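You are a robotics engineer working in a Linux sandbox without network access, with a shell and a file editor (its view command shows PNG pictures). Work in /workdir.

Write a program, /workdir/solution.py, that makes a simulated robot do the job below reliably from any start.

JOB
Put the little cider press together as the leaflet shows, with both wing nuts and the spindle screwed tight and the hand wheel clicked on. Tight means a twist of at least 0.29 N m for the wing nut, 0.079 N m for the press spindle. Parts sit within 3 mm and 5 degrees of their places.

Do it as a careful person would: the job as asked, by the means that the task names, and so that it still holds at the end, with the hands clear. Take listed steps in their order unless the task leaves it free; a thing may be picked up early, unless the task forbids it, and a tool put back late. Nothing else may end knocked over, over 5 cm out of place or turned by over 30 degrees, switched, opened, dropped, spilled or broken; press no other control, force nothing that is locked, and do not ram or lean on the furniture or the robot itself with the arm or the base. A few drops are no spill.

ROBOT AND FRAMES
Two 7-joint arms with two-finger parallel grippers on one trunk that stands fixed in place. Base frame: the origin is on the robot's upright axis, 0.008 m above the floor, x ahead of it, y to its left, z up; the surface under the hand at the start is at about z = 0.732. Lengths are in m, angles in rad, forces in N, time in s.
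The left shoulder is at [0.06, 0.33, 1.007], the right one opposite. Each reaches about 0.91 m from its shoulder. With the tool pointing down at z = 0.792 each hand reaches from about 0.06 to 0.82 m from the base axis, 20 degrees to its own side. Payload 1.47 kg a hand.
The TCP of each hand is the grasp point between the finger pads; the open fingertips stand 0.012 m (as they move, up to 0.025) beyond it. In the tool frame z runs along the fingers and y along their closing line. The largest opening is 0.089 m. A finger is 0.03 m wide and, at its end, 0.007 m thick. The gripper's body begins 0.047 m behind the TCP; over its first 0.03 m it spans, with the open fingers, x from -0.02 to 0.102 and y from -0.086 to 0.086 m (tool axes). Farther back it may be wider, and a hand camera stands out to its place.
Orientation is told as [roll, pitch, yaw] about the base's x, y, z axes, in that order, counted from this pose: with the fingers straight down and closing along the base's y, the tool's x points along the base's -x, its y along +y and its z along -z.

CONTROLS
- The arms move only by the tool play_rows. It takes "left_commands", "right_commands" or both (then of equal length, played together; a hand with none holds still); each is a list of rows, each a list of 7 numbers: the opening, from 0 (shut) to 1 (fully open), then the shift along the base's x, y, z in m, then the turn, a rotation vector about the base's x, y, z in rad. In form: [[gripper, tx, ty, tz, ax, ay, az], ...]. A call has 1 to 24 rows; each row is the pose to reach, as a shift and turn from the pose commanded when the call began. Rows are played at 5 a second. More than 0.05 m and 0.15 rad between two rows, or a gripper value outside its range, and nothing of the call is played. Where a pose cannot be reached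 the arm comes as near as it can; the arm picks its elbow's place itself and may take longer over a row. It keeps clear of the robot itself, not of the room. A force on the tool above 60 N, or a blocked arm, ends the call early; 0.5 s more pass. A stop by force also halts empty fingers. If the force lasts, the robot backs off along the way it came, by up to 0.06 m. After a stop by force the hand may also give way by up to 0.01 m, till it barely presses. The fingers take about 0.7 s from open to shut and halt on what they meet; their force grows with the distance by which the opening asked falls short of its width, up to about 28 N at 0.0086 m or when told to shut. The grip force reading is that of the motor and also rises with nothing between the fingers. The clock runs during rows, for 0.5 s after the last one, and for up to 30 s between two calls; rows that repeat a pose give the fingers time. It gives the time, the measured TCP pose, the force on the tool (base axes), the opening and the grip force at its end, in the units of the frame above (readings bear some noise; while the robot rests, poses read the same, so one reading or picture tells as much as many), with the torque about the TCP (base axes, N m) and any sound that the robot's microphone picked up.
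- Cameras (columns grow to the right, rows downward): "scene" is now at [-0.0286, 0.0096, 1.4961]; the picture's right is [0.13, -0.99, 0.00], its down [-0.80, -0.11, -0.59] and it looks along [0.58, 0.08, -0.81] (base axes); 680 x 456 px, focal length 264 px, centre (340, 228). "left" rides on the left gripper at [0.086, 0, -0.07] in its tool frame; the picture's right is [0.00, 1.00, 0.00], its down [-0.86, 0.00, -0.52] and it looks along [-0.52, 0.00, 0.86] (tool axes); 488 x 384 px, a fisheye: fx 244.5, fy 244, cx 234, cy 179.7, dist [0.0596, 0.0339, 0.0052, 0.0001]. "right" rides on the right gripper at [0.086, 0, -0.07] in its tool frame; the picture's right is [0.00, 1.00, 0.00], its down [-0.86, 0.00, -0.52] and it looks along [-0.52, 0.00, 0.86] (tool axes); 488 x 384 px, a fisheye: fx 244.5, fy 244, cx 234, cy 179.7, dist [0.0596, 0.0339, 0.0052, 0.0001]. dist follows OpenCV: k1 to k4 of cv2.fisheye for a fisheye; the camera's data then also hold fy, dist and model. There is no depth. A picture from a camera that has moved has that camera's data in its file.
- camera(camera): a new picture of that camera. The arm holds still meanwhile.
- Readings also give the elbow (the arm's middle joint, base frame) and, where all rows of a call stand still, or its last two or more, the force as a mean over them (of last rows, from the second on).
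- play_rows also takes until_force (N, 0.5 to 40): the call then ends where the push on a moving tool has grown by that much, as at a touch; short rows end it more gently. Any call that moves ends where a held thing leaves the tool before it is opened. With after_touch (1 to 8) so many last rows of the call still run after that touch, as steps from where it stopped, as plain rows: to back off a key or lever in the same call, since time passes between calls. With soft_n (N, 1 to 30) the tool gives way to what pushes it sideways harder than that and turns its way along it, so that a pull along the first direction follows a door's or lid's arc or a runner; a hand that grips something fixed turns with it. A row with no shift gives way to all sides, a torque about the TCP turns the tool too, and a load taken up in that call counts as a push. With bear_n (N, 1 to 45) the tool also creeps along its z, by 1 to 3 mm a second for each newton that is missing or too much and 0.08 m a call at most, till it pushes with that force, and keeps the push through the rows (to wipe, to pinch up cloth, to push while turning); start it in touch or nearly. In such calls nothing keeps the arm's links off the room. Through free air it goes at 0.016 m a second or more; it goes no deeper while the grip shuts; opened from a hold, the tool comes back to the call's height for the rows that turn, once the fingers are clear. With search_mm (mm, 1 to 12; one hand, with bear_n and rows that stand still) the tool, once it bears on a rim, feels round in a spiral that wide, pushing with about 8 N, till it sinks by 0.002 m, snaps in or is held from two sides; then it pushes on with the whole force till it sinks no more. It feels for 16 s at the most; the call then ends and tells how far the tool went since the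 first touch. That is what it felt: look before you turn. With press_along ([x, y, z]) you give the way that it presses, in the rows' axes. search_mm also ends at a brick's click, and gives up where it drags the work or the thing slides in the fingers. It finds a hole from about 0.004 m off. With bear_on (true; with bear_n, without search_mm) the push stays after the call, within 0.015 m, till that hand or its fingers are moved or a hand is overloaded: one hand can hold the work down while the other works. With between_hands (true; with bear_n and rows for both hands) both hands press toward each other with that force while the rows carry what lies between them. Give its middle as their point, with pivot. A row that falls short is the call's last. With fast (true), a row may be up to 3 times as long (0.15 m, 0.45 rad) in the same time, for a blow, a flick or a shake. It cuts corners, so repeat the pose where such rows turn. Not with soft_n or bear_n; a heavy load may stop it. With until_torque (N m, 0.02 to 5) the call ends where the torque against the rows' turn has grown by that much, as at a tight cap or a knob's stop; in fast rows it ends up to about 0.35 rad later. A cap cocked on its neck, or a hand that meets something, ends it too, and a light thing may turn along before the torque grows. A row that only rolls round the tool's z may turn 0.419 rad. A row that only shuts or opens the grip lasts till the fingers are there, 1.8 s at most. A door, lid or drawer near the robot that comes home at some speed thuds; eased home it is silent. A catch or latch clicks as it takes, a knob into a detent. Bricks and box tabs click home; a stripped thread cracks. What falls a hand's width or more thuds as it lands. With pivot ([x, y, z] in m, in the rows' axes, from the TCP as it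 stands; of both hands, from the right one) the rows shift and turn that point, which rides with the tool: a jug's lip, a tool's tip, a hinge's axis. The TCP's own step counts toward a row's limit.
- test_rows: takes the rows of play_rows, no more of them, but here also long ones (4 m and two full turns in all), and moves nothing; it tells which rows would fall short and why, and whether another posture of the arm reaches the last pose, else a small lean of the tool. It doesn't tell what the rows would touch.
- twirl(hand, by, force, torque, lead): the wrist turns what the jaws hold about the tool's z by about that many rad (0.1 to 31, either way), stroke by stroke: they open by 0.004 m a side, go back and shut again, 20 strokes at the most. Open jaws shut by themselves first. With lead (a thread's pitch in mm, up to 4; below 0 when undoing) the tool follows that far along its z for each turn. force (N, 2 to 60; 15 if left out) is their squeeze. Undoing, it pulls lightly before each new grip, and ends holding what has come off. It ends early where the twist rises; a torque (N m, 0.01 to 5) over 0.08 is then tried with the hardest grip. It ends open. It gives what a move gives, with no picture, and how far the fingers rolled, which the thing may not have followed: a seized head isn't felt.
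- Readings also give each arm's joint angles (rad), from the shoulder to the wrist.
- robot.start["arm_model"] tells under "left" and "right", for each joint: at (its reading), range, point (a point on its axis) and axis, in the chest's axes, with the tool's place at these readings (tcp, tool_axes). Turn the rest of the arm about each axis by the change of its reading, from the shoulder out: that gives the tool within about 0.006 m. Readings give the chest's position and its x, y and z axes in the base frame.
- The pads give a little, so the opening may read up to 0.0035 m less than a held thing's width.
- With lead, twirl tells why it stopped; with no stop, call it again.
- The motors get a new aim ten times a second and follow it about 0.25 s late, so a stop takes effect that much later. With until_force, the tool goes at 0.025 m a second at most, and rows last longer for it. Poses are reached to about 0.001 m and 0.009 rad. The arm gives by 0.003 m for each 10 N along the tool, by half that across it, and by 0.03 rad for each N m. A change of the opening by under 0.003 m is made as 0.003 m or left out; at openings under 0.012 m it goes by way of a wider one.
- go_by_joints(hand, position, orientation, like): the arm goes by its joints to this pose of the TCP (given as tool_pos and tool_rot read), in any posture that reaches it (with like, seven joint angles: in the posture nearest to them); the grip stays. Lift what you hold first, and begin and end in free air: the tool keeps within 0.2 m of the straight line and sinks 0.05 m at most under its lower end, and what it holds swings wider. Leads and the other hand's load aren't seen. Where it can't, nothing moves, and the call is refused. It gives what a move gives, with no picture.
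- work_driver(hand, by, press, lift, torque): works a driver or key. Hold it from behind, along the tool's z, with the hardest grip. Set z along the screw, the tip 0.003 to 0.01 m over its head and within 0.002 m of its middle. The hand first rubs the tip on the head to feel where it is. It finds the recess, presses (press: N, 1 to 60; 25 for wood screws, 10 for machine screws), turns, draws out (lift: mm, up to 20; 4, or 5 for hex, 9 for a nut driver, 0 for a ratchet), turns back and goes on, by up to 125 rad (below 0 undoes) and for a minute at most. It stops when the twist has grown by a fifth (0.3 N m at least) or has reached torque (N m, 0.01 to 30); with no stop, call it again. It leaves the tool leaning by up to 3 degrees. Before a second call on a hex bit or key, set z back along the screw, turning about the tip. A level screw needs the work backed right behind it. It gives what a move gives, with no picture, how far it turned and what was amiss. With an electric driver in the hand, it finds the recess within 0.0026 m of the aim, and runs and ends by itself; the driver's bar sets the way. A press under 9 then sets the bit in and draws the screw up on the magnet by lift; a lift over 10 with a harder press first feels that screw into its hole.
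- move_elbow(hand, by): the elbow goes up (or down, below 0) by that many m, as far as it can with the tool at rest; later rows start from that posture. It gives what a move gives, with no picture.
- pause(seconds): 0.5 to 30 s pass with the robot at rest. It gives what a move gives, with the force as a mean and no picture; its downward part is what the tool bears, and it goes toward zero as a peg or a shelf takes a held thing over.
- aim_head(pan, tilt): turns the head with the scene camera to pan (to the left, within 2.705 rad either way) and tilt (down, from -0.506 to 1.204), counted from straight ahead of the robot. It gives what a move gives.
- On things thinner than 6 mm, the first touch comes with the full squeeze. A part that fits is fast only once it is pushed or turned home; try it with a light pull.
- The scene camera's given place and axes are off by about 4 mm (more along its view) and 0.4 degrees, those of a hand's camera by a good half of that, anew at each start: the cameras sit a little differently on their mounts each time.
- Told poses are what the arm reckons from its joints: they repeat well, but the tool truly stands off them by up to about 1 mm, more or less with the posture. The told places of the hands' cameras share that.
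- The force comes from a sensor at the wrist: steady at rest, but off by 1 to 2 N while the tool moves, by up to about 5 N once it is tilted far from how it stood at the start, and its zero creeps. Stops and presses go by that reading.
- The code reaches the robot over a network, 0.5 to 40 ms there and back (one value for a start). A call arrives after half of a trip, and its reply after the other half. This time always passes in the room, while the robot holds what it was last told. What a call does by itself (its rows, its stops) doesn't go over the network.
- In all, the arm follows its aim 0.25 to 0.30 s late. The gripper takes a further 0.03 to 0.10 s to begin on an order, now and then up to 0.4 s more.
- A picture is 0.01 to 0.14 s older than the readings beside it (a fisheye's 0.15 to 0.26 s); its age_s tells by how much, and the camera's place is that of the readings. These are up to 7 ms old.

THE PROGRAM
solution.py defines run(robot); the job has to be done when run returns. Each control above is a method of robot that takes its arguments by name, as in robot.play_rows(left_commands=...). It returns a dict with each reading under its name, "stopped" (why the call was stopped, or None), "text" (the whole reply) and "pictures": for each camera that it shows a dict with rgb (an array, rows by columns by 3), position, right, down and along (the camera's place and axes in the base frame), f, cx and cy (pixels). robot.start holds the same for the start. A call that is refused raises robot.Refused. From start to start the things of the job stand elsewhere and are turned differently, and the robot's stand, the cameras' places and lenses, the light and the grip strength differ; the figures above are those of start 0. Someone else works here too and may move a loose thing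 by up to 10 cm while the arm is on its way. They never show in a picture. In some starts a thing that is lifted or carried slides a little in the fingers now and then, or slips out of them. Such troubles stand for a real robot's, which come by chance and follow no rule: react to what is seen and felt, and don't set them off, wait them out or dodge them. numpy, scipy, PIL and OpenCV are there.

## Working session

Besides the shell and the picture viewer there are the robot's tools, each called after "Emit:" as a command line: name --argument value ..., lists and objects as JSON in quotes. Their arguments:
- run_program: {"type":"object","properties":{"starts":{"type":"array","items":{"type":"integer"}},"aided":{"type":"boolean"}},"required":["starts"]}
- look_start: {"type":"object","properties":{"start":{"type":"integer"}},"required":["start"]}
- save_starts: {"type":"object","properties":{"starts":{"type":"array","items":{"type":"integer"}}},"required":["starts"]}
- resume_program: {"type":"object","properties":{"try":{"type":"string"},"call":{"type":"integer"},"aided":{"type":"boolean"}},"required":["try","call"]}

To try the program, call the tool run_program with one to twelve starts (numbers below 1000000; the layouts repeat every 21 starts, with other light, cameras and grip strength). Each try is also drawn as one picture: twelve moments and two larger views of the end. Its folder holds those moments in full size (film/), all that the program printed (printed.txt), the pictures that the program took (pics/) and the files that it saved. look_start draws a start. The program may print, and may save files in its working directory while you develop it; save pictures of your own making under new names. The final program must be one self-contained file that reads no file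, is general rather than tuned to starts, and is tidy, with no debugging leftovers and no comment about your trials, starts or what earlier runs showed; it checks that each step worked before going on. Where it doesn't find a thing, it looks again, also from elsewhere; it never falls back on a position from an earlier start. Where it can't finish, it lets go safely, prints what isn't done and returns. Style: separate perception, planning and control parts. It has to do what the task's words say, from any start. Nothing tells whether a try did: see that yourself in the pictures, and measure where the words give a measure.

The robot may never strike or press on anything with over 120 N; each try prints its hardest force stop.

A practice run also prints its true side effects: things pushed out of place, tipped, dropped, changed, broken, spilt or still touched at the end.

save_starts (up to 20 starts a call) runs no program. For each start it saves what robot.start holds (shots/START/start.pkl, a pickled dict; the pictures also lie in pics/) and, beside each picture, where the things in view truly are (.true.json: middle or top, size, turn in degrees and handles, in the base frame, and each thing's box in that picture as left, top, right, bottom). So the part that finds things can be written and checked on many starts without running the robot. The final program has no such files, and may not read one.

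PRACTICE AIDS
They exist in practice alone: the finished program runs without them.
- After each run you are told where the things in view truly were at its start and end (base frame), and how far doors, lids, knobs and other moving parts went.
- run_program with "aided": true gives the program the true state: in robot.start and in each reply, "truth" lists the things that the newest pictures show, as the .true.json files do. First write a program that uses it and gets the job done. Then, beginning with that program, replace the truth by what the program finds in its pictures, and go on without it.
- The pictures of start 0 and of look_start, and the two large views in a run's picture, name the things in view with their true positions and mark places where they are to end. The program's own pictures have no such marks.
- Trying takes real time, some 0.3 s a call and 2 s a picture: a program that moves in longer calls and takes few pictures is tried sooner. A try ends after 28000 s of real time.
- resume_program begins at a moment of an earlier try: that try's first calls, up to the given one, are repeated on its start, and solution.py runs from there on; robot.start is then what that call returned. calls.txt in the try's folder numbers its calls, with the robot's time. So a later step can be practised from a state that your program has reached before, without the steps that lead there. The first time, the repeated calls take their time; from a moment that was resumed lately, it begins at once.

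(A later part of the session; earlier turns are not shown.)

```bash
cd /workdir && cat src/60_kinematics.py src/62_routes.py src/66_grasps.py
```

```text
# ======================================================================================
# Planning
# ======================================================================================

class Kinematics:
    """Foresees the joint angles of one arm, taking its elbow to stay above the line from shoulder to wrist."""

    def __init__(self, start, side):
        model = start["arm_model"][side]
        chest = pose(start["chest position"], np.array(start["chest axes"]).T)
        self.reference = np.array(model["at"])
        self.limits = np.array(model["range"])
        self.points = carry(chest, model["point"])
        self.axes = unit(np.array(model["axis"]) @ chest[:3, :3].T)
        self.tool = chest @ pose(model["tcp"], Rotation.from_matrix(np.array(model["tool_axes"]).T).as_matrix())
        self.shoulder = self.points[0]
        self.roll_sense = np.sign(self.axes[6] @ self.tool[:3, 2])
        self.twists = np.zeros((7, 4, 4))
        self.twists[:, :3, :3] = np.cross(np.eye(3), self.axes[:, None])
        self.twists[:, :3, 3] = np.cross(self.points, self.axes)

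    def _forward(self, angles):
        """Tool poses and joint axes (points and directions) for a list of postures."""
        turned = (angles - self.reference).T[..., None, None]
        links = np.eye(4) + np.sin(turned) * self.twists[:, None] + (1 - np.cos(turned)) * (self.twists @ self.twists)[:, None]
        frames = np.array(list(itertools.accumulate(links, np.matmul)))
        points = np.einsum("jnab,jb->nja", frames[..., :3, :3], self.points) + frames[..., :3, 3].transpose(1, 0, 2)
        return frames[-1] @ self.tool, points, np.einsum("jnab,jb->nja", frames[..., :3, :3], self.axes)

    def postures(self, goals):
        """Joint angles for a list of tool poses, and by how many rad each stays clear of a limit or a stretch."""
        goals = np.asarray(goals)
        wrists = goals[:, :3, 3] - 0.24 * goals[:, :3, 2] - self.shoulder
        angles = np.tile([0.0, 0.1, 0.0, 1.7, 0.0, 1.2, 0.0], (len(goals), 1))
        angles[:, 0] = np.arctan2(wrists[:, 1], wrists[:, 0]) * np.sign(self.axes[0, 2])
        frames, _, axes = self._forward(angles)
        angles[:, 6] = np.arctan2(np.sum(np.cross(frames[:, :3, 0], goals[:, :3, 0]) * axes[:, 6], 1),
                                  np.sum(frames[:, :3, 0] * goals[:, :3, 0], 1))
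        joints = [0, 1, 3, 4, 5, 6]
        for _ in range(16):
            frames, points, axes = self._forward(angles)
            turns = Rotation.from_matrix(goals[:, :3, :3] @ frames[:, :3, :3].transpose(0, 2, 1)).as_rotvec()
            errors = np.hstack([goals[:, :3, 3] - frames[:, :3, 3], 0.3 * turns])
            if np.abs(errors).max() < 1e-4:
                break
            effects = np.concatenate([np.cross(axes, frames[:, None, :3, 3] - points), 0.3 * axes], 2)[:, joints]
            step = np.linalg.solve(effects @ effects.transpose(0, 2, 1) + 1e-4 * np.eye(6),
                                   effects @ errors[..., None])[..., 0]
            angles[:, joints] += step * np.minimum(1, 0.5 / np.maximum(np.abs(step).max(1, keepdims=True), 1e-9))
            angles[:, 3] = np.maximum(angles[:, 3], 0.45)
        angles[:, 6] = wrap(angles[:, 6])
        ease = np.min([(angles - self.limits[:, 0]).min(1) - 0.15, (self.limits[:, 1] - angles).min(1) - 0.15,
                       angles[:, 3] - 0.58, angles[:, 5] - 0.22, 2.1 - np.abs(angles[:, 4])], axis=0)
        return angles, np.where(np.abs(errors).max(1) < 1e-3, ease, -1.0)

    def ease(self, goals):
        return self.postures(goals)[1] if len(goals) else np.zeros(0)

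    def follows(self, path, roll):
        """Tells whether the arm, its last joint now at roll, can run through the poses within its limits."""
        angles, ease = self.postures(path)
        rolls = np.unwrap(angles[:, 6])
        rolls += 2 * PI * round((roll - rolls[0]) / (2 * PI))
        easy = ease > np.clip(ease[0] - 0.02, -0.14, 0)
        begins = np.argmax(easy)
        return bool(begins < 10 and easy[begins:].all() and abs(rolls[-1]) < PI
                    and np.abs(np.diff(angles[begins:, :6], axis=0)).max(initial=0) < 0.8)

    def within_reach(self, path):
        """The poses, each drawn level toward or away from the shoulder as far as the arm needs it."""
        path = np.array(path)
        wrists = (path[:, :3, 3] - 0.24 * path[:, :3, 2] - self.shoulder) * (1, 1, 0)
        inward = unit(wrists) * np.sign(0.45 - np.linalg.norm(wrists, axis=1, keepdims=True))
        hard = np.arange(len(path))
        for step in (0.005, 0.01, 0.015, 0.02, 0.03, 0.04, 0.06):
            hard = hard[self.ease(path[hard]) <= 0]
            path[hard, :3, 3] += inward[hard] * step
        return list(path)


class Relief:
    """A height map of the things on the table, to keep the hand and its load clear of them."""

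    CELL, CORNER, SIZE = 1.5 * MM, np.array([0.1, -0.8]), (660, 1140)
    MARGINS = np.array([0, 1.5, 3, 4.5, 7.5, 12, 18]) * MM

    def __init__(self, table, placed):
        self.table = table
        heights = np.full(self.SIZE, table, np.float32)
        hulls = [carry(frame, hull) for shape, frame in placed for hull in shape.hulls]
        for hull in sorted(hulls, key=lambda points: points[:, 2].max()):
            cells = np.round((hull[:, :2] - self.CORNER) / self.CELL * 16).astype(np.int32)
            cv2.fillConvexPoly(heights, cv2.convexHull(cells[:, ::-1].copy()), float(hull[:, 2].max()), shift=4)
        kernels = itertools.cycle(cv2.getStructuringElement(kind, (3, 3)) for kind in (cv2.MORPH_RECT, cv2.MORPH_CROSS))
        layers = [heights]
        for steps in np.round(np.diff(self.MARGINS) / self.CELL).astype(int):
            for _ in range(steps):
                heights = cv2.dilate(heights, next(kernels))
            layers.append(heights)
        self.layers = np.array(layers).reshape(len(layers), -1)

    def room(self, poses, points, headroom=0.5 * MM):
        """For each pose the sideways gap between its points and all they don't clear; negative on a hit."""
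        poses = np.asarray(poses, np.float32)
        places = points.astype(np.float32) @ poses[:, :3, :3].transpose(0, 2, 1) + poses[:, None, :3, 3]
        cells = np.clip(np.round((places[..., :2] - self.CORNER) / self.CELL).astype(int), 0, np.array(self.SIZE) - 1)
        cells, heights = cells[..., 0] * self.SIZE[1] + cells[..., 1], places[..., 2] - headroom
        which, point = np.nonzero(heights < self.layers[-1][cells])
        passed = np.full(len(poses), len(self.MARGINS))
        np.minimum.at(passed, which, np.sum(heights[which, point] >= self.layers[:, cells[which, point]], axis=0))
        return np.concatenate([[-1.0], self.MARGINS])[passed]


@functools.lru_cache(maxsize=64)
def hand_points(opening):
    """Points all over the hand, in the tool frame; they lie closest on the fingers."""
    points = []
    for index, (low, high) in enumerate(hand_boxes(opening)):
        spacing = 6 * MM if index < 8 else 11 * MM if low[2] > -0.2 else 25 * MM
        axes = [np.linspace(a, b, math.ceil((b - a) / spacing) + 1) for a, b in zip(low, high)]
        grid = np.stack(np.meshgrid(*axes), -1).reshape(-1, 3)
        points.append(grid[np.sum((grid == low) | (grid == high), axis=1) >= 2 - (grid[:, 2] == high[2])])
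    return np.vstack(points)


def straight(start, end, step=0.04, angle=0.13):
    """Poses along the straight way from start to end, without the start itself."""
    twist = difference(start, end)
    count = max(1, math.ceil(max(norm(twist[:3]) / step, norm(twist[3:]) / angle)))
    return [nudged(start, twist * (i + 1) / count) for i in range(count)]


def tilt_and_yaw(frame):
    """Splits a tool's orientation into a level turn vector and the yaw that it has when hanging straight."""
    upright = aligned(frame, -Z)
    return difference(upright, frame)[3:], heading(-upright[:3, 0])


def sweep(start, end, spin):
    """Poses from start to end, without the start, on which the tool yaws by the given angle."""
    (tilt, yaw), (last_tilt, _) = tilt_and_yaw(start), tilt_and_yaw(end)
    way = end[:3, 3] - start[:3, 3]
    count = max(1, math.ceil(max(norm(way) / 0.035, math.hypot(spin, norm(last_tilt - tilt)) / 0.125)))
    return [nudged(tool_pose(start[:3, 3], yaw + spin * t), np.concatenate([way * t, tilt + (last_tilt - tilt) * t]))
            for t in np.arange(1, count + 1) / count]


def halved(path):
    """The poses with one more halfway between each two."""
    return [frame for start, end in zip(path, path[1:]) for frame in (nudged(start, difference(start, end) / 2), end)]


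def above(frame, other):
    """Tells whether two poses differ only in their height."""
    return np.abs(raised(frame, other[2, 3] - frame[2, 3]) - other).max() < 1e-4


def lowest(frame, points):
    return float((points @ frame[2, :3]).min() + frame[2, 3])


CRUISE = 0.13


def plan_route(kinematics, relief, start, roll, goal, points):
    """A way up, across and down from start to goal, on which the points keep clear of everything.

    Where the arm can, it crosses higher than any loose thing stands.
    """
    spin = wrap(tilt_and_yaw(goal)[1] - tilt_and_yaw(start)[1])
    level = max(start[2, 3], goal[2, 3])
    cruise = relief.table + CRUISE + max(frame[2, 3] - lowest(frame, points) for frame in (start, goal))
    heights = [None, *np.arange(level, 1.25, 0.02)]
    lofty = heights if cruise < level else np.arange(cruise, 1.25, 0.02)
    for margin, headroom, choice in ((17 * MM, 18 * MM, lofty), (17 * MM, 18 * MM, heights), (4 * MM, 8 * MM, heights)):
        for height, angle in itertools.product(choice, (spin, spin - math.copysign(2 * PI, spin))):
            first, last = (frame if height is None else raised(frame, height - frame[2, 3]) for frame in (start, goal))
            across = [first] + sweep(first, last, angle)
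            if relief.room(across, points, headroom).min() < margin:
                continue
            corners = [start] + kinematics.within_reach(straight(start, first) + across + straight(last, goal)[:-1]) + [goal]
            path = [frame for a, b in zip(corners, corners[1:]) for frame in straight(a, b, 0.045, 0.14)]
            aside = [frame for frame in halved(path) if not (above(frame, start) or above(frame, goal))]
            if (kinematics.follows([start] + path, roll)
                    and (not aside or relief.room(aside, points, headroom).min() >= margin)):
                return path
    raise Trouble("no free way leads there")


class Grasp:
    """A way to take a part: the tool's pose, the width between the pads, and the openings before and after."""

    def __init__(self, tool, width, opening, cost=0.0, release=None, mounts=True):
        self.tool, self.width, self.opening, self.cost = tool, width, opening, cost
        self.release, self.mounts = release or opening, mounts


def pinch(point, yaw, lean, width, drop, offset=0.0):
    """The tool pose at which the pads close on the point, their lowest corner drop below it."""
    sin, cos = abs(math.sin(lean)), math.cos(lean)
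    inset = min(0.015, 1.5 * drop / (cos + 1.5 * sin))
    depth = (drop - inset * sin) / cos
    return tool_pose(point, yaw, lean) @ shift(np.sign(lean) * (0.015 - inset) + offset, 0, depth - fingertip(width))


AROUND = np.arange(24) * PI / 12


def round_grasps(frame, height, width, drops, leans):
    return [Grasp(frame @ pinch((0, 0, height), yaw, lean, width, drop), width, width + 0.018,
                  abs(lean) + 100 * (drops[0] - drop))
            for yaw in AROUND for lean in leans for drop in drops]


def stave_grasps(frame):
    return [Grasp(frame @ pinch((0, 0, 0.092), yaw, lean, STAVE_THICKNESS, 0.014, offset), STAVE_THICKNESS, 0.024,
                  0.8 * abs(lean) + 30 * abs(offset), release=0.016)
            for yaw in (PI / 2, -PI / 2) for lean in (-0.2, -0.1, 0, 0.1, 0.2, 0.3, 0.4)
            for offset in np.array([-12, -8, -4, -2, 0, 2, 4, 8, 12]) * MM]


def hoop_grasps(frame):
    return [Grasp(frame @ around @ pinch((0.0685, 0, 0.016), yaw, 0, 0.016, 0.008), 0.016, 0.034, release=0.026)
            for around in turns(12) for yaw in (PI / 2, -PI / 2)]


def beam_grasps(frame):
    return [Grasp(frame @ pinch((0, 0, 0.012), yaw, lean, BEAM_WIDTH, drop), BEAM_WIDTH, opening,
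                  2 * abs(lean) + 100 * (0.0105 - drop) + 20 * (0.048 - opening))
            for yaw in (0, PI) for lean in (0, 0.15, 0.3) for drop in (0.0105, 0.007) for opening in (0.048, 0.038)]


LEANS = (-0.45, -0.3, -0.15, 0, 0.15, 0.3, 0.45, 0.6, 0.75, 0.9)


def lying_grasps(point, direction, width, drops, openings, leans=LEANS, mounts=True):
    """Grasps of a lying part, the fingers closing level and square to the direction."""
    return [Grasp(pinch(point, heading(direction) + side, lean, width, drop, offset), width, opening,
                  0.5 * abs(lean) + 100 * (drops[0] - drop) + 50 * abs(offset) + 40 * (openings[0] - opening),
                  mounts=mounts)
            for side in (0, PI) for lean in leans
            for drop in drops for opening in openings for offset in ((0, -8 * MM, 8 * MM) if lean == 0 else (0,))]


def nut_grasps(frame):
    """A lying nut is mounted when held by both wing tips; if one of them is down, the fingers scrape the table."""
    dip = abs(frame[2, 0]) * NUT_SPAN / 2
    tips, across = carry(frame, (0, 0, 0.017)) - dip * Z, np.cross(frame[:3, 0], Z)
    drops, leans = ([0.0078, 0.005], LEANS) if dip < 3 * MM else ([0.004, 0.003, 0.002, 0.001], [0])
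    return (lying_grasps(tips, across, NUT_SPAN * norm(frame[:2, 0]), drops, [0.06, 0.054], leans)
            + lying_grasps(carry(frame, (0, 0, 0.0116)), frame[:3, 0], 0.0232, [0.0078, 0.005], [0.038, 0.031], mounts=False))


def grasps(thing):
    """All ways to take a part; some only serve to lay it elsewhere."""
    frame = thing.frame
    if thing.name == "plate":
        return round_grasps(frame, 0.014, 0.016, [0.007], [0, 0.25])
    if thing.name == "ram":
        return round_grasps(frame, 0.105, 0.025, [0.018], [0, 0.2, 0.4])
    if thing.name == "wheel":
        return round_grasps(frame, 0.011, 2 * WHEEL_RADIUS, [0.0095, 0.006], [0, 0.25, 0.5, 0.7])
    if thing.name == "spindle":
        return lying_grasps(carry(frame, (0, 0, 0.008)), frame[:3, 2], 0.0288, [0.0125, 0.009, 0.004], [0.046, 0.038])
    return {"stave": stave_grasps, "hoop": hoop_grasps, "beam": beam_grasps, "nut": nut_grasps}[thing.name](frame)


HOVER, APPROACH = 0.04, 0.012


def load_points(opening, shape=None, hold=None):
    """Points all over the hand and what it holds, in the tool frame."""
    points = hand_points(round(opening, 3))
    return points if shape is None else np.vstack([points, carry(hold, np.vstack([shape.points, *shape.hulls]))])


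def grasp_room(relief, tools, openings):
    """The gap that the hand leaves at each tool pose, with the opening that belongs to it."""
    room = np.zeros(len(tools))
    for opening in set(openings):
        chosen = np.array(openings) == opening
        room[chosen] = relief.room(np.array(tools)[chosen], load_points(opening), -0.4 * MM)
    return room


def rate(room, ease):
    """How good a tool pose is that leaves the given gap and lets the arm work with the given ease."""
    return np.where((room >= 0) & (ease > 0), 1.5 * np.sqrt(np.clip(room / 0.0075, 0, 1)) + 2 * np.minimum(ease, 0.45), -99)


class Transfer:
    """A plan to take a part with a grasp and to bring it to a place."""

    def __init__(self, thing, grasp, place, score):
        self.thing, self.grasp, self.place, self.score = thing, grasp, place, score


def rate_grasps(layout, kinematics, thing, options):
    tools = [grasp.tool for grasp in options]
    room = np.minimum(grasp_room(layout.relief(), tools, [grasp.opening for grasp in options]),
                      grasp_room(layout.relief([thing]), tools, [grasp.width for grasp in options]))
    ease = np.minimum(kinematics.ease(tools), kinematics.ease([raised(tool, HOVER + 0.02) for tool in tools]))
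    return rate(room, ease) - [grasp.cost for grasp in options]


def rate_places(relief, kinematics, tools, openings, depth):
    """Rates tool poses at which a part is let go; the camera should look down on the work."""
    tools, openings = np.array(tools), np.array(openings)
    ease, room = kinematics.ease(tools), np.full(len(tools), -1.0)
    ease[ease > 0] = np.minimum(ease[ease > 0], kinematics.ease([raised(tool, depth + 0.03) for tool in tools[ease > 0]]))
    room[ease > 0] = grasp_room(relief, tools[ease > 0], list(openings[ease > 0]))
    return rate(room, ease) + 1.5 * np.minimum(tools[:, 2, 0] - tools[:, 2, 2], 1.0)


def plan_transfer(layout, kinematics, thing, places, depth, to_mount=True):
    """The best way for an arm to bring the part to one of the places, lowering it by depth, or None."""
    options = grasps(thing)
    scores = rate_grasps(layout, kinematics, thing, options)
    numbers = [i for i in np.argsort(-scores) if scores[i] > -9 and (options[i].mounts or not to_mount)]
    pairs = list(itertools.product(numbers[:70], places))
    if not pairs:
        return None
    relief, to_part = layout.relief([thing]), inverse(thing.frame)
    tools = [place @ to_part @ options[i].tool for i, place in pairs]
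    totals = rate_places(relief, kinematics, tools, [options[i].release for i, _ in pairs], depth)
    totals += [scores[i] for i, _ in pairs]
    for best in np.argsort(-totals)[:12]:
        number, place = pairs[best]
        if totals[best] < -9:
            break
        start, goal = raised(options[number].tool, HOVER), raised(tools[best], depth + APPROACH)
        points = load_points(options[number].width, thing.shape, inverse(options[number].tool) @ thing.frame)
        try:
            plan_route(kinematics, relief, start, kinematics.postures([start])[0][0, 6], goal, points)
        except Trouble:
            continue
        return Transfer(thing, options[number], place, totals[best])
    return None


def plan_turning(kinematics, part, height, thread):
    """The best upright tool pose for screwing a part home with the fingertips at the height, and its score."""
    centre = (*part[:2, 3], height + fingertip(thread.width))
    tools = [tool_pose(centre, heading(around[:3, 0]) + heading(part[:3, 0])) for around in turns(thread.count)]
    angles, ease = kinematics.postures(tools)
    scores = np.where(ease > 0, np.minimum(ease, 0.5) - 0.1 * np.abs(kinematics.roll_sense * angles[:, 6] + PI / 2), -99)
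    return tools[int(np.argmax(scores))], scores.max()


def footprint(shape, frame):
    """The convex outline of a shape from above."""
    return cv2.convexHull(carry(frame, np.vstack(shape.hulls))[:, :2].astype(np.float32))


def gap(outline, other):
    """The distance between two convex outlines; zero if they overlap."""
    if cv2.intersectConvexConvex(outline, other)[0] > 0:
        return 0.0
    return min(abs(cv2.pointPolygonTest(a, tuple(map(float, corner)), True))
               for a, b in ((outline, other), (other, outline)) for corner in b[:, 0])


def spare_places(layout, thing, side, keep_clear=()):
    """Free places near an arm where the part can lie, clear of the given outlines as well."""
    sign = 1 if side == "left" else -1
    outlines = [footprint(*item) for item in layout.placed([thing])] + list(keep_clear)
    spots = [shift(x, sign * y, layout.table) for x in np.arange(0.33, 0.7, 0.03) for y in np.arange(0.12, 0.56, 0.03)]
    spots.sort(key=lambda spot: norm(spot[:2, 3] - (0.47, sign * 0.33)))
    places = []
    for border in (0.05, 0.03, 0.012):
        for spot, around in itertools.product(spots, turns(8)):
            place = spot @ around @ thing.kind.rest
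            outline = footprint(thing.shape, place)
            (near, right), (_, left) = outline[:, 0].min(0), outline[:, 0].max(0)
            if near > 0.28 and right > -0.48 and left < 0.64 and all(gap(outline, other) > border for other in outlines):
                places.append(place)
            if len(places) >= 24:
                return places
    return places


def viewpoints(layout, kinematics, now, target, distance, count, variety=0.5):
    """Tool poses from which the hand's camera sees the target well, each from another side."""
    sight = carry(turn(Y, -0.42), Z * distance) + (0.086, 0, -0.07)
    options = np.array([tool_pose(target, yaw, lean) @ pose(-sight - Z * extra)
                        for yaw in AROUND for lean in (0.0, 0.2, 0.4, 0.6, 0.8) for extra in (0, 0.04, 0.08, 0.14)])
    eyes = options[:, :3, :3] @ (0.086, 0, -0.07) + options[:, :3, 3] - target
    room = layout.relief().room(options, load_points(FULL_OPENING), 0.025)
    scores = rate(room - 0.015, kinematics.ease(options)) + 2 * unit(eyes)[:, 2]
    scores += 0.3 * options[:, :3, 1] @ now[:3, 1] - 3 * np.linalg.norm(eyes, axis=1) / distance
    chosen = []
    while len(chosen) < count and scores.max() > -50:
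        best = int(np.argmax(scores))
        chosen.append(options[best])
        scores -= 1.5 * np.exp(-np.sum((unit(eyes) - unit(eyes[best])) ** 2, 1) / 0.45 ** 2)
        scores -= variety * np.exp(-np.sum((options[:, :3, 1] - options[best, :3, 1]) ** 2, 1))
    return chosen


def plan_pan_place(layout, shoulders):
    """Where to draw the pan so that both arms reach all of it; also its track and the parts that lie in it."""
    now, shape = layout.pan, layout.press()
    outlines = [(thing, footprint(thing.shape, thing.frame)) for thing in layout.things]
    here, best = footprint(shape, now), None
    spots = [now[:2, 3], *itertools.product(np.arange(0.44, 0.6, 0.015), np.arange(-0.075, 0.1, 0.015))]
    for spot in spots:
        place = pose((*spot, now[2, 3]), now[:3, :3])
        way = norm(place[:3, 3] - now[:3, 3])
        track = cv2.convexHull(np.vstack([here, footprint(shape, place)]))
        leaving = cv2.convexHull(np.vstack([footprint(shape, moved(now, (place - now)[:3, 3] * 0.2)), footprint(shape, place)]))
        posts = carry(place, [(-POST_OFFSET, 0, 0), (POST_OFFSET, 0, 0)])[:, :2]
        blockers = [thing for thing, outline in outlines
                    if way > 0 and gap(leaving, outline) < min(0.012, gap(here, outline) + MM)
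                    or thing.name in PARTS and np.linalg.norm(posts - thing.position[:2], axis=1).min() < 0.1]
        stretch = max(norm(place[:2, 3] - shoulder[:2]) for shoulder in shoulders)
        cost = (12 * max(0.0, stretch - 0.56) + way + 0.25 * (way > 0)
                + sum(0.6 if thing.name in PARTS else 20 for thing in blockers))
        if best is None or cost < best[0]:
            best = cost, place, track, blockers
    return best[1:]


def plan_drag(layout, kinematics, place):
    """The first and last tool pose for drawing the pan by its ring with shut fingers, and a score."""
    start, end = layout.pan[:3, 3], place[:3, 3]
    ahead = unit(end - start)
    angles = list(itertools.product(AROUND, (0.0, 0.2)))
    firsts = [pinch(start + 0.02 * ahead + Z * RING_TOP, yaw, lean, 0, 0.013) for yaw, lean in angles]
    lasts = [moved(first, end - start + 0.022 * ahead) for first in firsts]
    room = np.minimum(layout.relief().room(firsts, load_points(0)), layout.relief(press=False).room(lasts, load_points(0)))
    ease = np.min([kinematics.ease(tools) for tools in (firsts, lasts, [raised(tool, 0.12) for tool in firsts])], axis=0)
    scores = rate(room, ease) + [abs(bearing(yaw) @ ahead) - 2 * lean for yaw, lean in angles]
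    for best in np.argsort(-scores)[:12]:
        if scores[best] > -9 and kinematics.follows(straight(firsts[best], lasts[best]), kinematics.postures([firsts[best]])[0][0, 6]):
            return scores[best], firsts[best], lasts[best]
    return -99, None, None
```

```bash
cd /workdir && cat src/70_control.py src/72_hand.py
```

```text
# ======================================================================================
# Control
# ======================================================================================

ROLL_LIMIT = 2.95


class Arm:
    """One arm with its hand and camera."""

    def __init__(self, robot, side, readings):
        self.robot, self.side, self.readings = robot, side, readings
        self.kinematics = Kinematics(robot.start, side)
        self.asked = self.opening
        self.correction = np.eye(4)
        self.settled = False
        self.sounds = ""

    def _reading(self, name):
        return self.readings[f"{self.side}_{name}"]

    @property
    def pose(self):
        axes = Rotation.from_euler("xyz", self._reading("tool_rot")).as_matrix() @ np.diag([-1.0, 1.0, -1.0])
        return pose(self._reading("tool_pos"), axes)

    @property
    def opening(self):
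        return self._reading("grip_width")

    @property
    def roll(self):
        return self._reading("joint angles")[6]

    @property
    def roll_left(self):
        """How far the tool can still turn clockwise, as seen from behind."""
        return ROLL_LIMIT - self.kinematics.roll_sense * self.roll

    @property
    def force(self):
        return np.array(self._reading("wrist_force"))

    @property
    def torque(self):
        return np.array(self._reading("torque"))

    def call(self, control, **arguments):
        try:
            reply = getattr(self.robot, control)(**arguments)
        except self.robot.Refused as refusal:
            raise Trouble(f"{control} was refused: {refusal}") from refusal
        self.readings.update({name: value for name, value in reply.items() if name != "pictures"})
        self.sounds += str(reply.get("heard", ""))
        return reply

    def play(self, poses, **options):
        """Runs through the poses and returns the last reply; a stop ends the run early."""
        grip = float(np.clip(self.asked / FULL_OPENING, 0, 1))
        reference = self.pose
        for first in range(0, len(poses), 24):
            chunk = poses[first:first + 24]
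            rows = [[grip, *map(float, difference(reference, goal))] for goal in chunk]
            reply = self.call("play_rows", **{f"{self.side}_commands": rows}, **options)
            reference = chunk[-1]
            if reply["stopped"]:
                break
        self.settled = len(poses) > 1 and np.allclose(poses[-1], poses[-2]) and not reply["stopped"]
        return reply

    def move(self, goal, step=0.04, angle=0.13, **options):
        return self.play(straight(self.pose, goal, step, angle), **options)

    def twist(self, angle, sink=0.0, hold=0, **options):
        """Turns the tool clockwise about the upright while it sinks, then holds it for so many rows."""
        count = math.ceil(angle / 0.148)
        poses = [nudged(self.pose, np.array([0, 0, -sink, 0, 0, -angle]) * (i + 1) / count) for i in range(count)]
        return self.play(poses + poses[-1:] * hold, **options)

    def rest(self, rows=2, **options):
        return self.play([self.pose] * rows, **options)

    def grip(self, opening):
        """Asks for an opening, waits for the fingers and returns the opening that they reached."""
        self.asked = opening
        self.rest(4)
        return self.opening

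    def settle_at(self, goal, point=(0, 0, 0), tolerance=0.4 * MM):
        """Closes in on the goal until the given point of the tool is there as exactly as the arm allows."""
        for _ in range(3):
            miss = carry(goal, point) - carry(self.pose, point)
            if norm(miss * (1, 1, 0.5)) < tolerance and norm(difference(self.pose, goal)[3:]) < 0.012:
                break
            self.play(straight(self.pose, goal, 0.02) + [goal])

    def look(self):
        if not self.settled:
            self.rest(2)
        picture = self.call("camera", camera=self.side)["pictures"][self.side]
        return View(picture, self.correction, self.pose, self.opening)


class Hand(Arm):
    """An arm that knows the table, and what it holds."""

    def __init__(self, robot, side, readings, layout):
        super().__init__(robot, side, readings)
        self.layout = layout
        self.load = None
        self.grasp = None
        sign = 1 if side == "left" else -1
        self.parking = tool_pose((0.33, sign * 0.56, 1.06), PI + sign * 0.7)
        self.junction = tool_pose((0.42, sign * 0.3, 1.1), PI)

    def points(self):
        if self.load is None:
            return load_points(self.asked)
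        return load_points(self.grasp.width, self.load.shape, self.load.frame)

    def play(self, poses, **options):
        reply = super().play(poses, **options)
        if self.load is not None and (self.opening < self.grasp.width / 2 or "left the tool" in str(reply["stopped"])):
            thing, self.load = self.load, None
            thing.frame, thing.lost = self.pose @ thing.frame, True
            self.layout.things.append(thing)
            raise Trouble(f"the {thing.name} has slipped out of the fingers")
        return reply

    def is_near(self, goal):
        twist = difference(self.pose, goal)
        return norm(twist[:3]) < 5 * MM and norm(twist[3:]) < 0.04

    def route(self, goal):
        """A free way to the goal, if need be by way of the junction."""
        plan = functools.partial(plan_route, self.kinematics, self.layout.relief(), points=self.points())
        try:
            return plan(self.pose, self.roll, goal)
        except Trouble:
            roll = self.kinematics.postures([self.junction])[0][0, 6]
            return plan(self.pose, self.roll, self.junction) + plan(self.junction, roll, goal)

    def travel(self, goal, opening=None):
        """Goes to the goal clear of everything, feeling its way once it is down among the loose things."""
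        if opening is not None:
            self.asked = min(self.asked, opening)
        for _ in range(3):
            points, path = self.points(), self.route(goal)
            brisk = list(path)
            while len(brisk) > 1 and above(brisk[-2], goal) and lowest(brisk[-1], points) < self.layout.table + CRUISE - 0.02:
                brisk.pop()
            reply = self.play(brisk + brisk[-1:])
            if not reply["stopped"] and len(brisk) < len(path) and self.is_near(brisk[-1]):
                reply = self.move(goal, 0.02, until_force=7)
            if reply["stopped"]:
                raise Surprise(f"the {self.side} arm was stopped: {reply['stopped']}")
            if self.is_near(goal):
                break
        else:
            raise Trouble(f"the {self.side} arm falls short")
        if opening is not None and opening > self.asked:
            self.grip(opening)

    def rise(self, height, step=0.02):
        self.play(straight(self.pose, raised(self.pose, height), step) + [raised(self.pose, height)])

    def lower(self, goal, force, beyond=0.0):
        """Feels its way down to the goal, or so far beyond it, and returns how far above the goal it stopped."""
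        self.move(raised(goal, -beyond), 2.5 * MM, until_force=force)
        return self.pose[2, 3] - goal[2, 3]

    def park(self):
        if not self.is_near(self.parking):
            self.travel(self.parking)

    def look_at(self, target, distance, count, variety=0.5):
        """Pictures of the target from several sides."""
        views = []
        for goal in viewpoints(self.layout, self.kinematics, self.pose, target, distance, count + 2, variety):
            if len(views) < count and self.can_reach(goal):
                self.travel(goal, None if self.load else FULL_OPENING)
                views.append(self.look())
        if not views:
            raise Trouble(f"the {self.side} camera finds no place to look from")
        return views

    def can_reach(self, goal):
        try:
            return bool(self.route(goal))
        except Trouble:
            return False

    def pick(self, thing, grasp):
        """Takes the thing, after a last look from right above."""
        self.travel(raised(grasp.tool, HOVER), grasp.opening)
        thing.doubtful = True
        shape = thing.shape.amid(thing.frame, self.layout.around(thing))
        fit = fit_resting([self.look()], thing.kind, thing.frame, 1.5 * MM, (6, 4, 3, 2, 1.5), shape)
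        if fit.support < 0.25:
            raise Trouble(f"the {thing.name} is not where it was")
        goal = level_change(thing.frame, fit.frame) @ grasp.tool
        thing.frame = fit.frame
        self.settle_at(raised(goal, HOVER - 0.012), tolerance=0.8 * MM)
        if self.lower(goal, 5) > 2 * MM:
            raise Surprise(f"the fingers met something on their way to the {thing.name}")
        self.settle_at(goal, tolerance=0.9 * MM)
        if abs(self.grip(0) - grasp.width) > 4 * MM:
            self.grip(grasp.opening)
            raise Trouble(f"the fingers did not get hold of the {thing.name}")
        self.layout.things.remove(thing)
        thing.frame = inverse(self.pose) @ thing.frame
        self.load, self.grasp = thing, grasp
        self.rise(HOVER - 0.01)

    def release(self):
        """Lets go of the load, rises clear of it and returns it at the pose where it was left."""
        thing, self.load = self.load, None
        thing.frame = self.pose @ thing.frame
        self.layout.things.append(thing)
        self.grip(self.grasp.release)
        self.rise(HOVER)
        return thing

    def check_hold(self):
        """Looks how the load now sits in the fingers, and returns the picture."""
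        view = self.look()
        fit = fit_held(view, self.load.shape, self.load.frame)
        if fit.support > 0.25:
            self.load.frame = fit.frame
        return view

    def set_down(self, place):
        self.travel(raised(place @ inverse(self.load.frame), 0.02))
        self.check_hold()
        self.lower(place @ inverse(self.load.frame), 3, 8 * MM)
        self.release()

    def insert(self, seat, place):
        """Guides the load into its seat; place is the pose on the pan at which it is to be let go."""
        layout = self.layout
        self.travel(raised(layout.pan @ place @ inverse(self.load.frame), seat.depth + APPROACH))
        for _ in range(4):
            view = self.check_hold()
            hidden = layout.press().join(self.load.shape, inverse(layout.pan) @ view.tool @ self.load.frame, edges=False)
            fit = fit_press([view], hidden, layout.pan)
            if fit.support < 0.25:
                raise Surprise("the pan is not where it was")
            layout.pan = fit.frame
            goal = layout.pan @ place @ inverse(self.load.frame)
            self.settle_at(raised(goal, seat.depth + 4 * MM), self.load.position)
            enough = min(seat.depth / 2, 6 * MM)
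            if self.lower(goal, 5, 0.02) > enough:
                self.rest(8, bear_n=10, search_mm=4, press_along=[0, 0, -1])
            if self.pose[2, 3] - goal[2, 3] <= enough:
                return
            self.move(raised(goal, seat.depth + APPROACH), 0.01)
        raise Trouble(f"the {self.load.name} does not go in")

    def drag_pan(self, first, last, place):
        """Draws the pan to the place with shut fingers inside its ring, from the first tool pose to the last."""
        self.travel(first, 0)
        self.move(last, 0.008, bear_n=3)
        self.layout.pan = moved(place, (self.pose - last)[:3, 3] * (1, 1, 0))
        self.move(moved(self.pose, 0.02 * unit(first[:3, 3] - last[:3, 3]) + 0.004 * Z), 0.01)

    def screw_tight(self, part, tool):
        """Screws the part, which stands under the tool pose, home by half turns until it is tight."""
        thread = THREADS[part.name]
        if self.lower(tool, 4) > 2 * MM:
            raise Trouble(f"the fingers do not get down around the {part.name}")
        self.settle_at(tool)
        for _ in range(24):
            zero = self.torque[2]
            if abs(self.grip(0) - thread.width) > 4 * MM:
                self.grip(thread.opening)
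                raise Trouble(f"the fingers did not get hold of the {part.name}")
            reply = self.twist(min(PI, self.roll_left), MM, until_torque=thread.onset)
            tight = bool(reply["stopped"]) and self.tighten(zero + thread.twist)
            self.grip(thread.opening)
            if tight:
                return self.rise(HOVER)
            self.wind_back(tool[:3, 3])
        raise Trouble(f"the {part.name} does not get tight")

    def tighten(self, twist):
        """Turns on in small steps and tells whether the twist was reached."""
        for _ in range(min(30, int(self.roll_left / 0.035))):
            self.twist(0.035, hold=2)
            if self.torque[2] >= twist:
                return True
        return False

    def wind_back(self, centre):
        """Turns the open hand back by half a turn, if the wrist has the room for it."""
        yaw, angle = tilt_and_yaw(self.pose)[1], PI * (self.roll_left + PI < 2 * ROLL_LIMIT)
        self.play([tool_pose(centre, yaw + angle * min(i / 8, 1)) for i in range(1, 10)], fast=True)

    def has_clicked(self):
        return "snap" in self.sounds or "click" in self.sounds

    def press_on(self, top, forces):
        """Presses down on a point with shut fingers, harder and harder until a click is heard."""
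        tools = [tool_pose(top + Z * fingertip(0), yaw) for yaw in AROUND]
        scores = rate_places(self.layout.relief(), self.kinematics, [raised(tool, 0.01) for tool in tools], [0] * len(tools), 0)
        tool = tools[int(np.argmax(scores - [norm(difference(self.pose, tool)[3:]) for tool in tools]))]
        self.travel(raised(tool, 0.02), 0)
        self.lower(tool, 3, 0.01)
        self.sounds = ""
        for force in forces:
            if not self.has_clicked():
                self.rest(8, bear_n=force)
        self.rise(HOVER)
```

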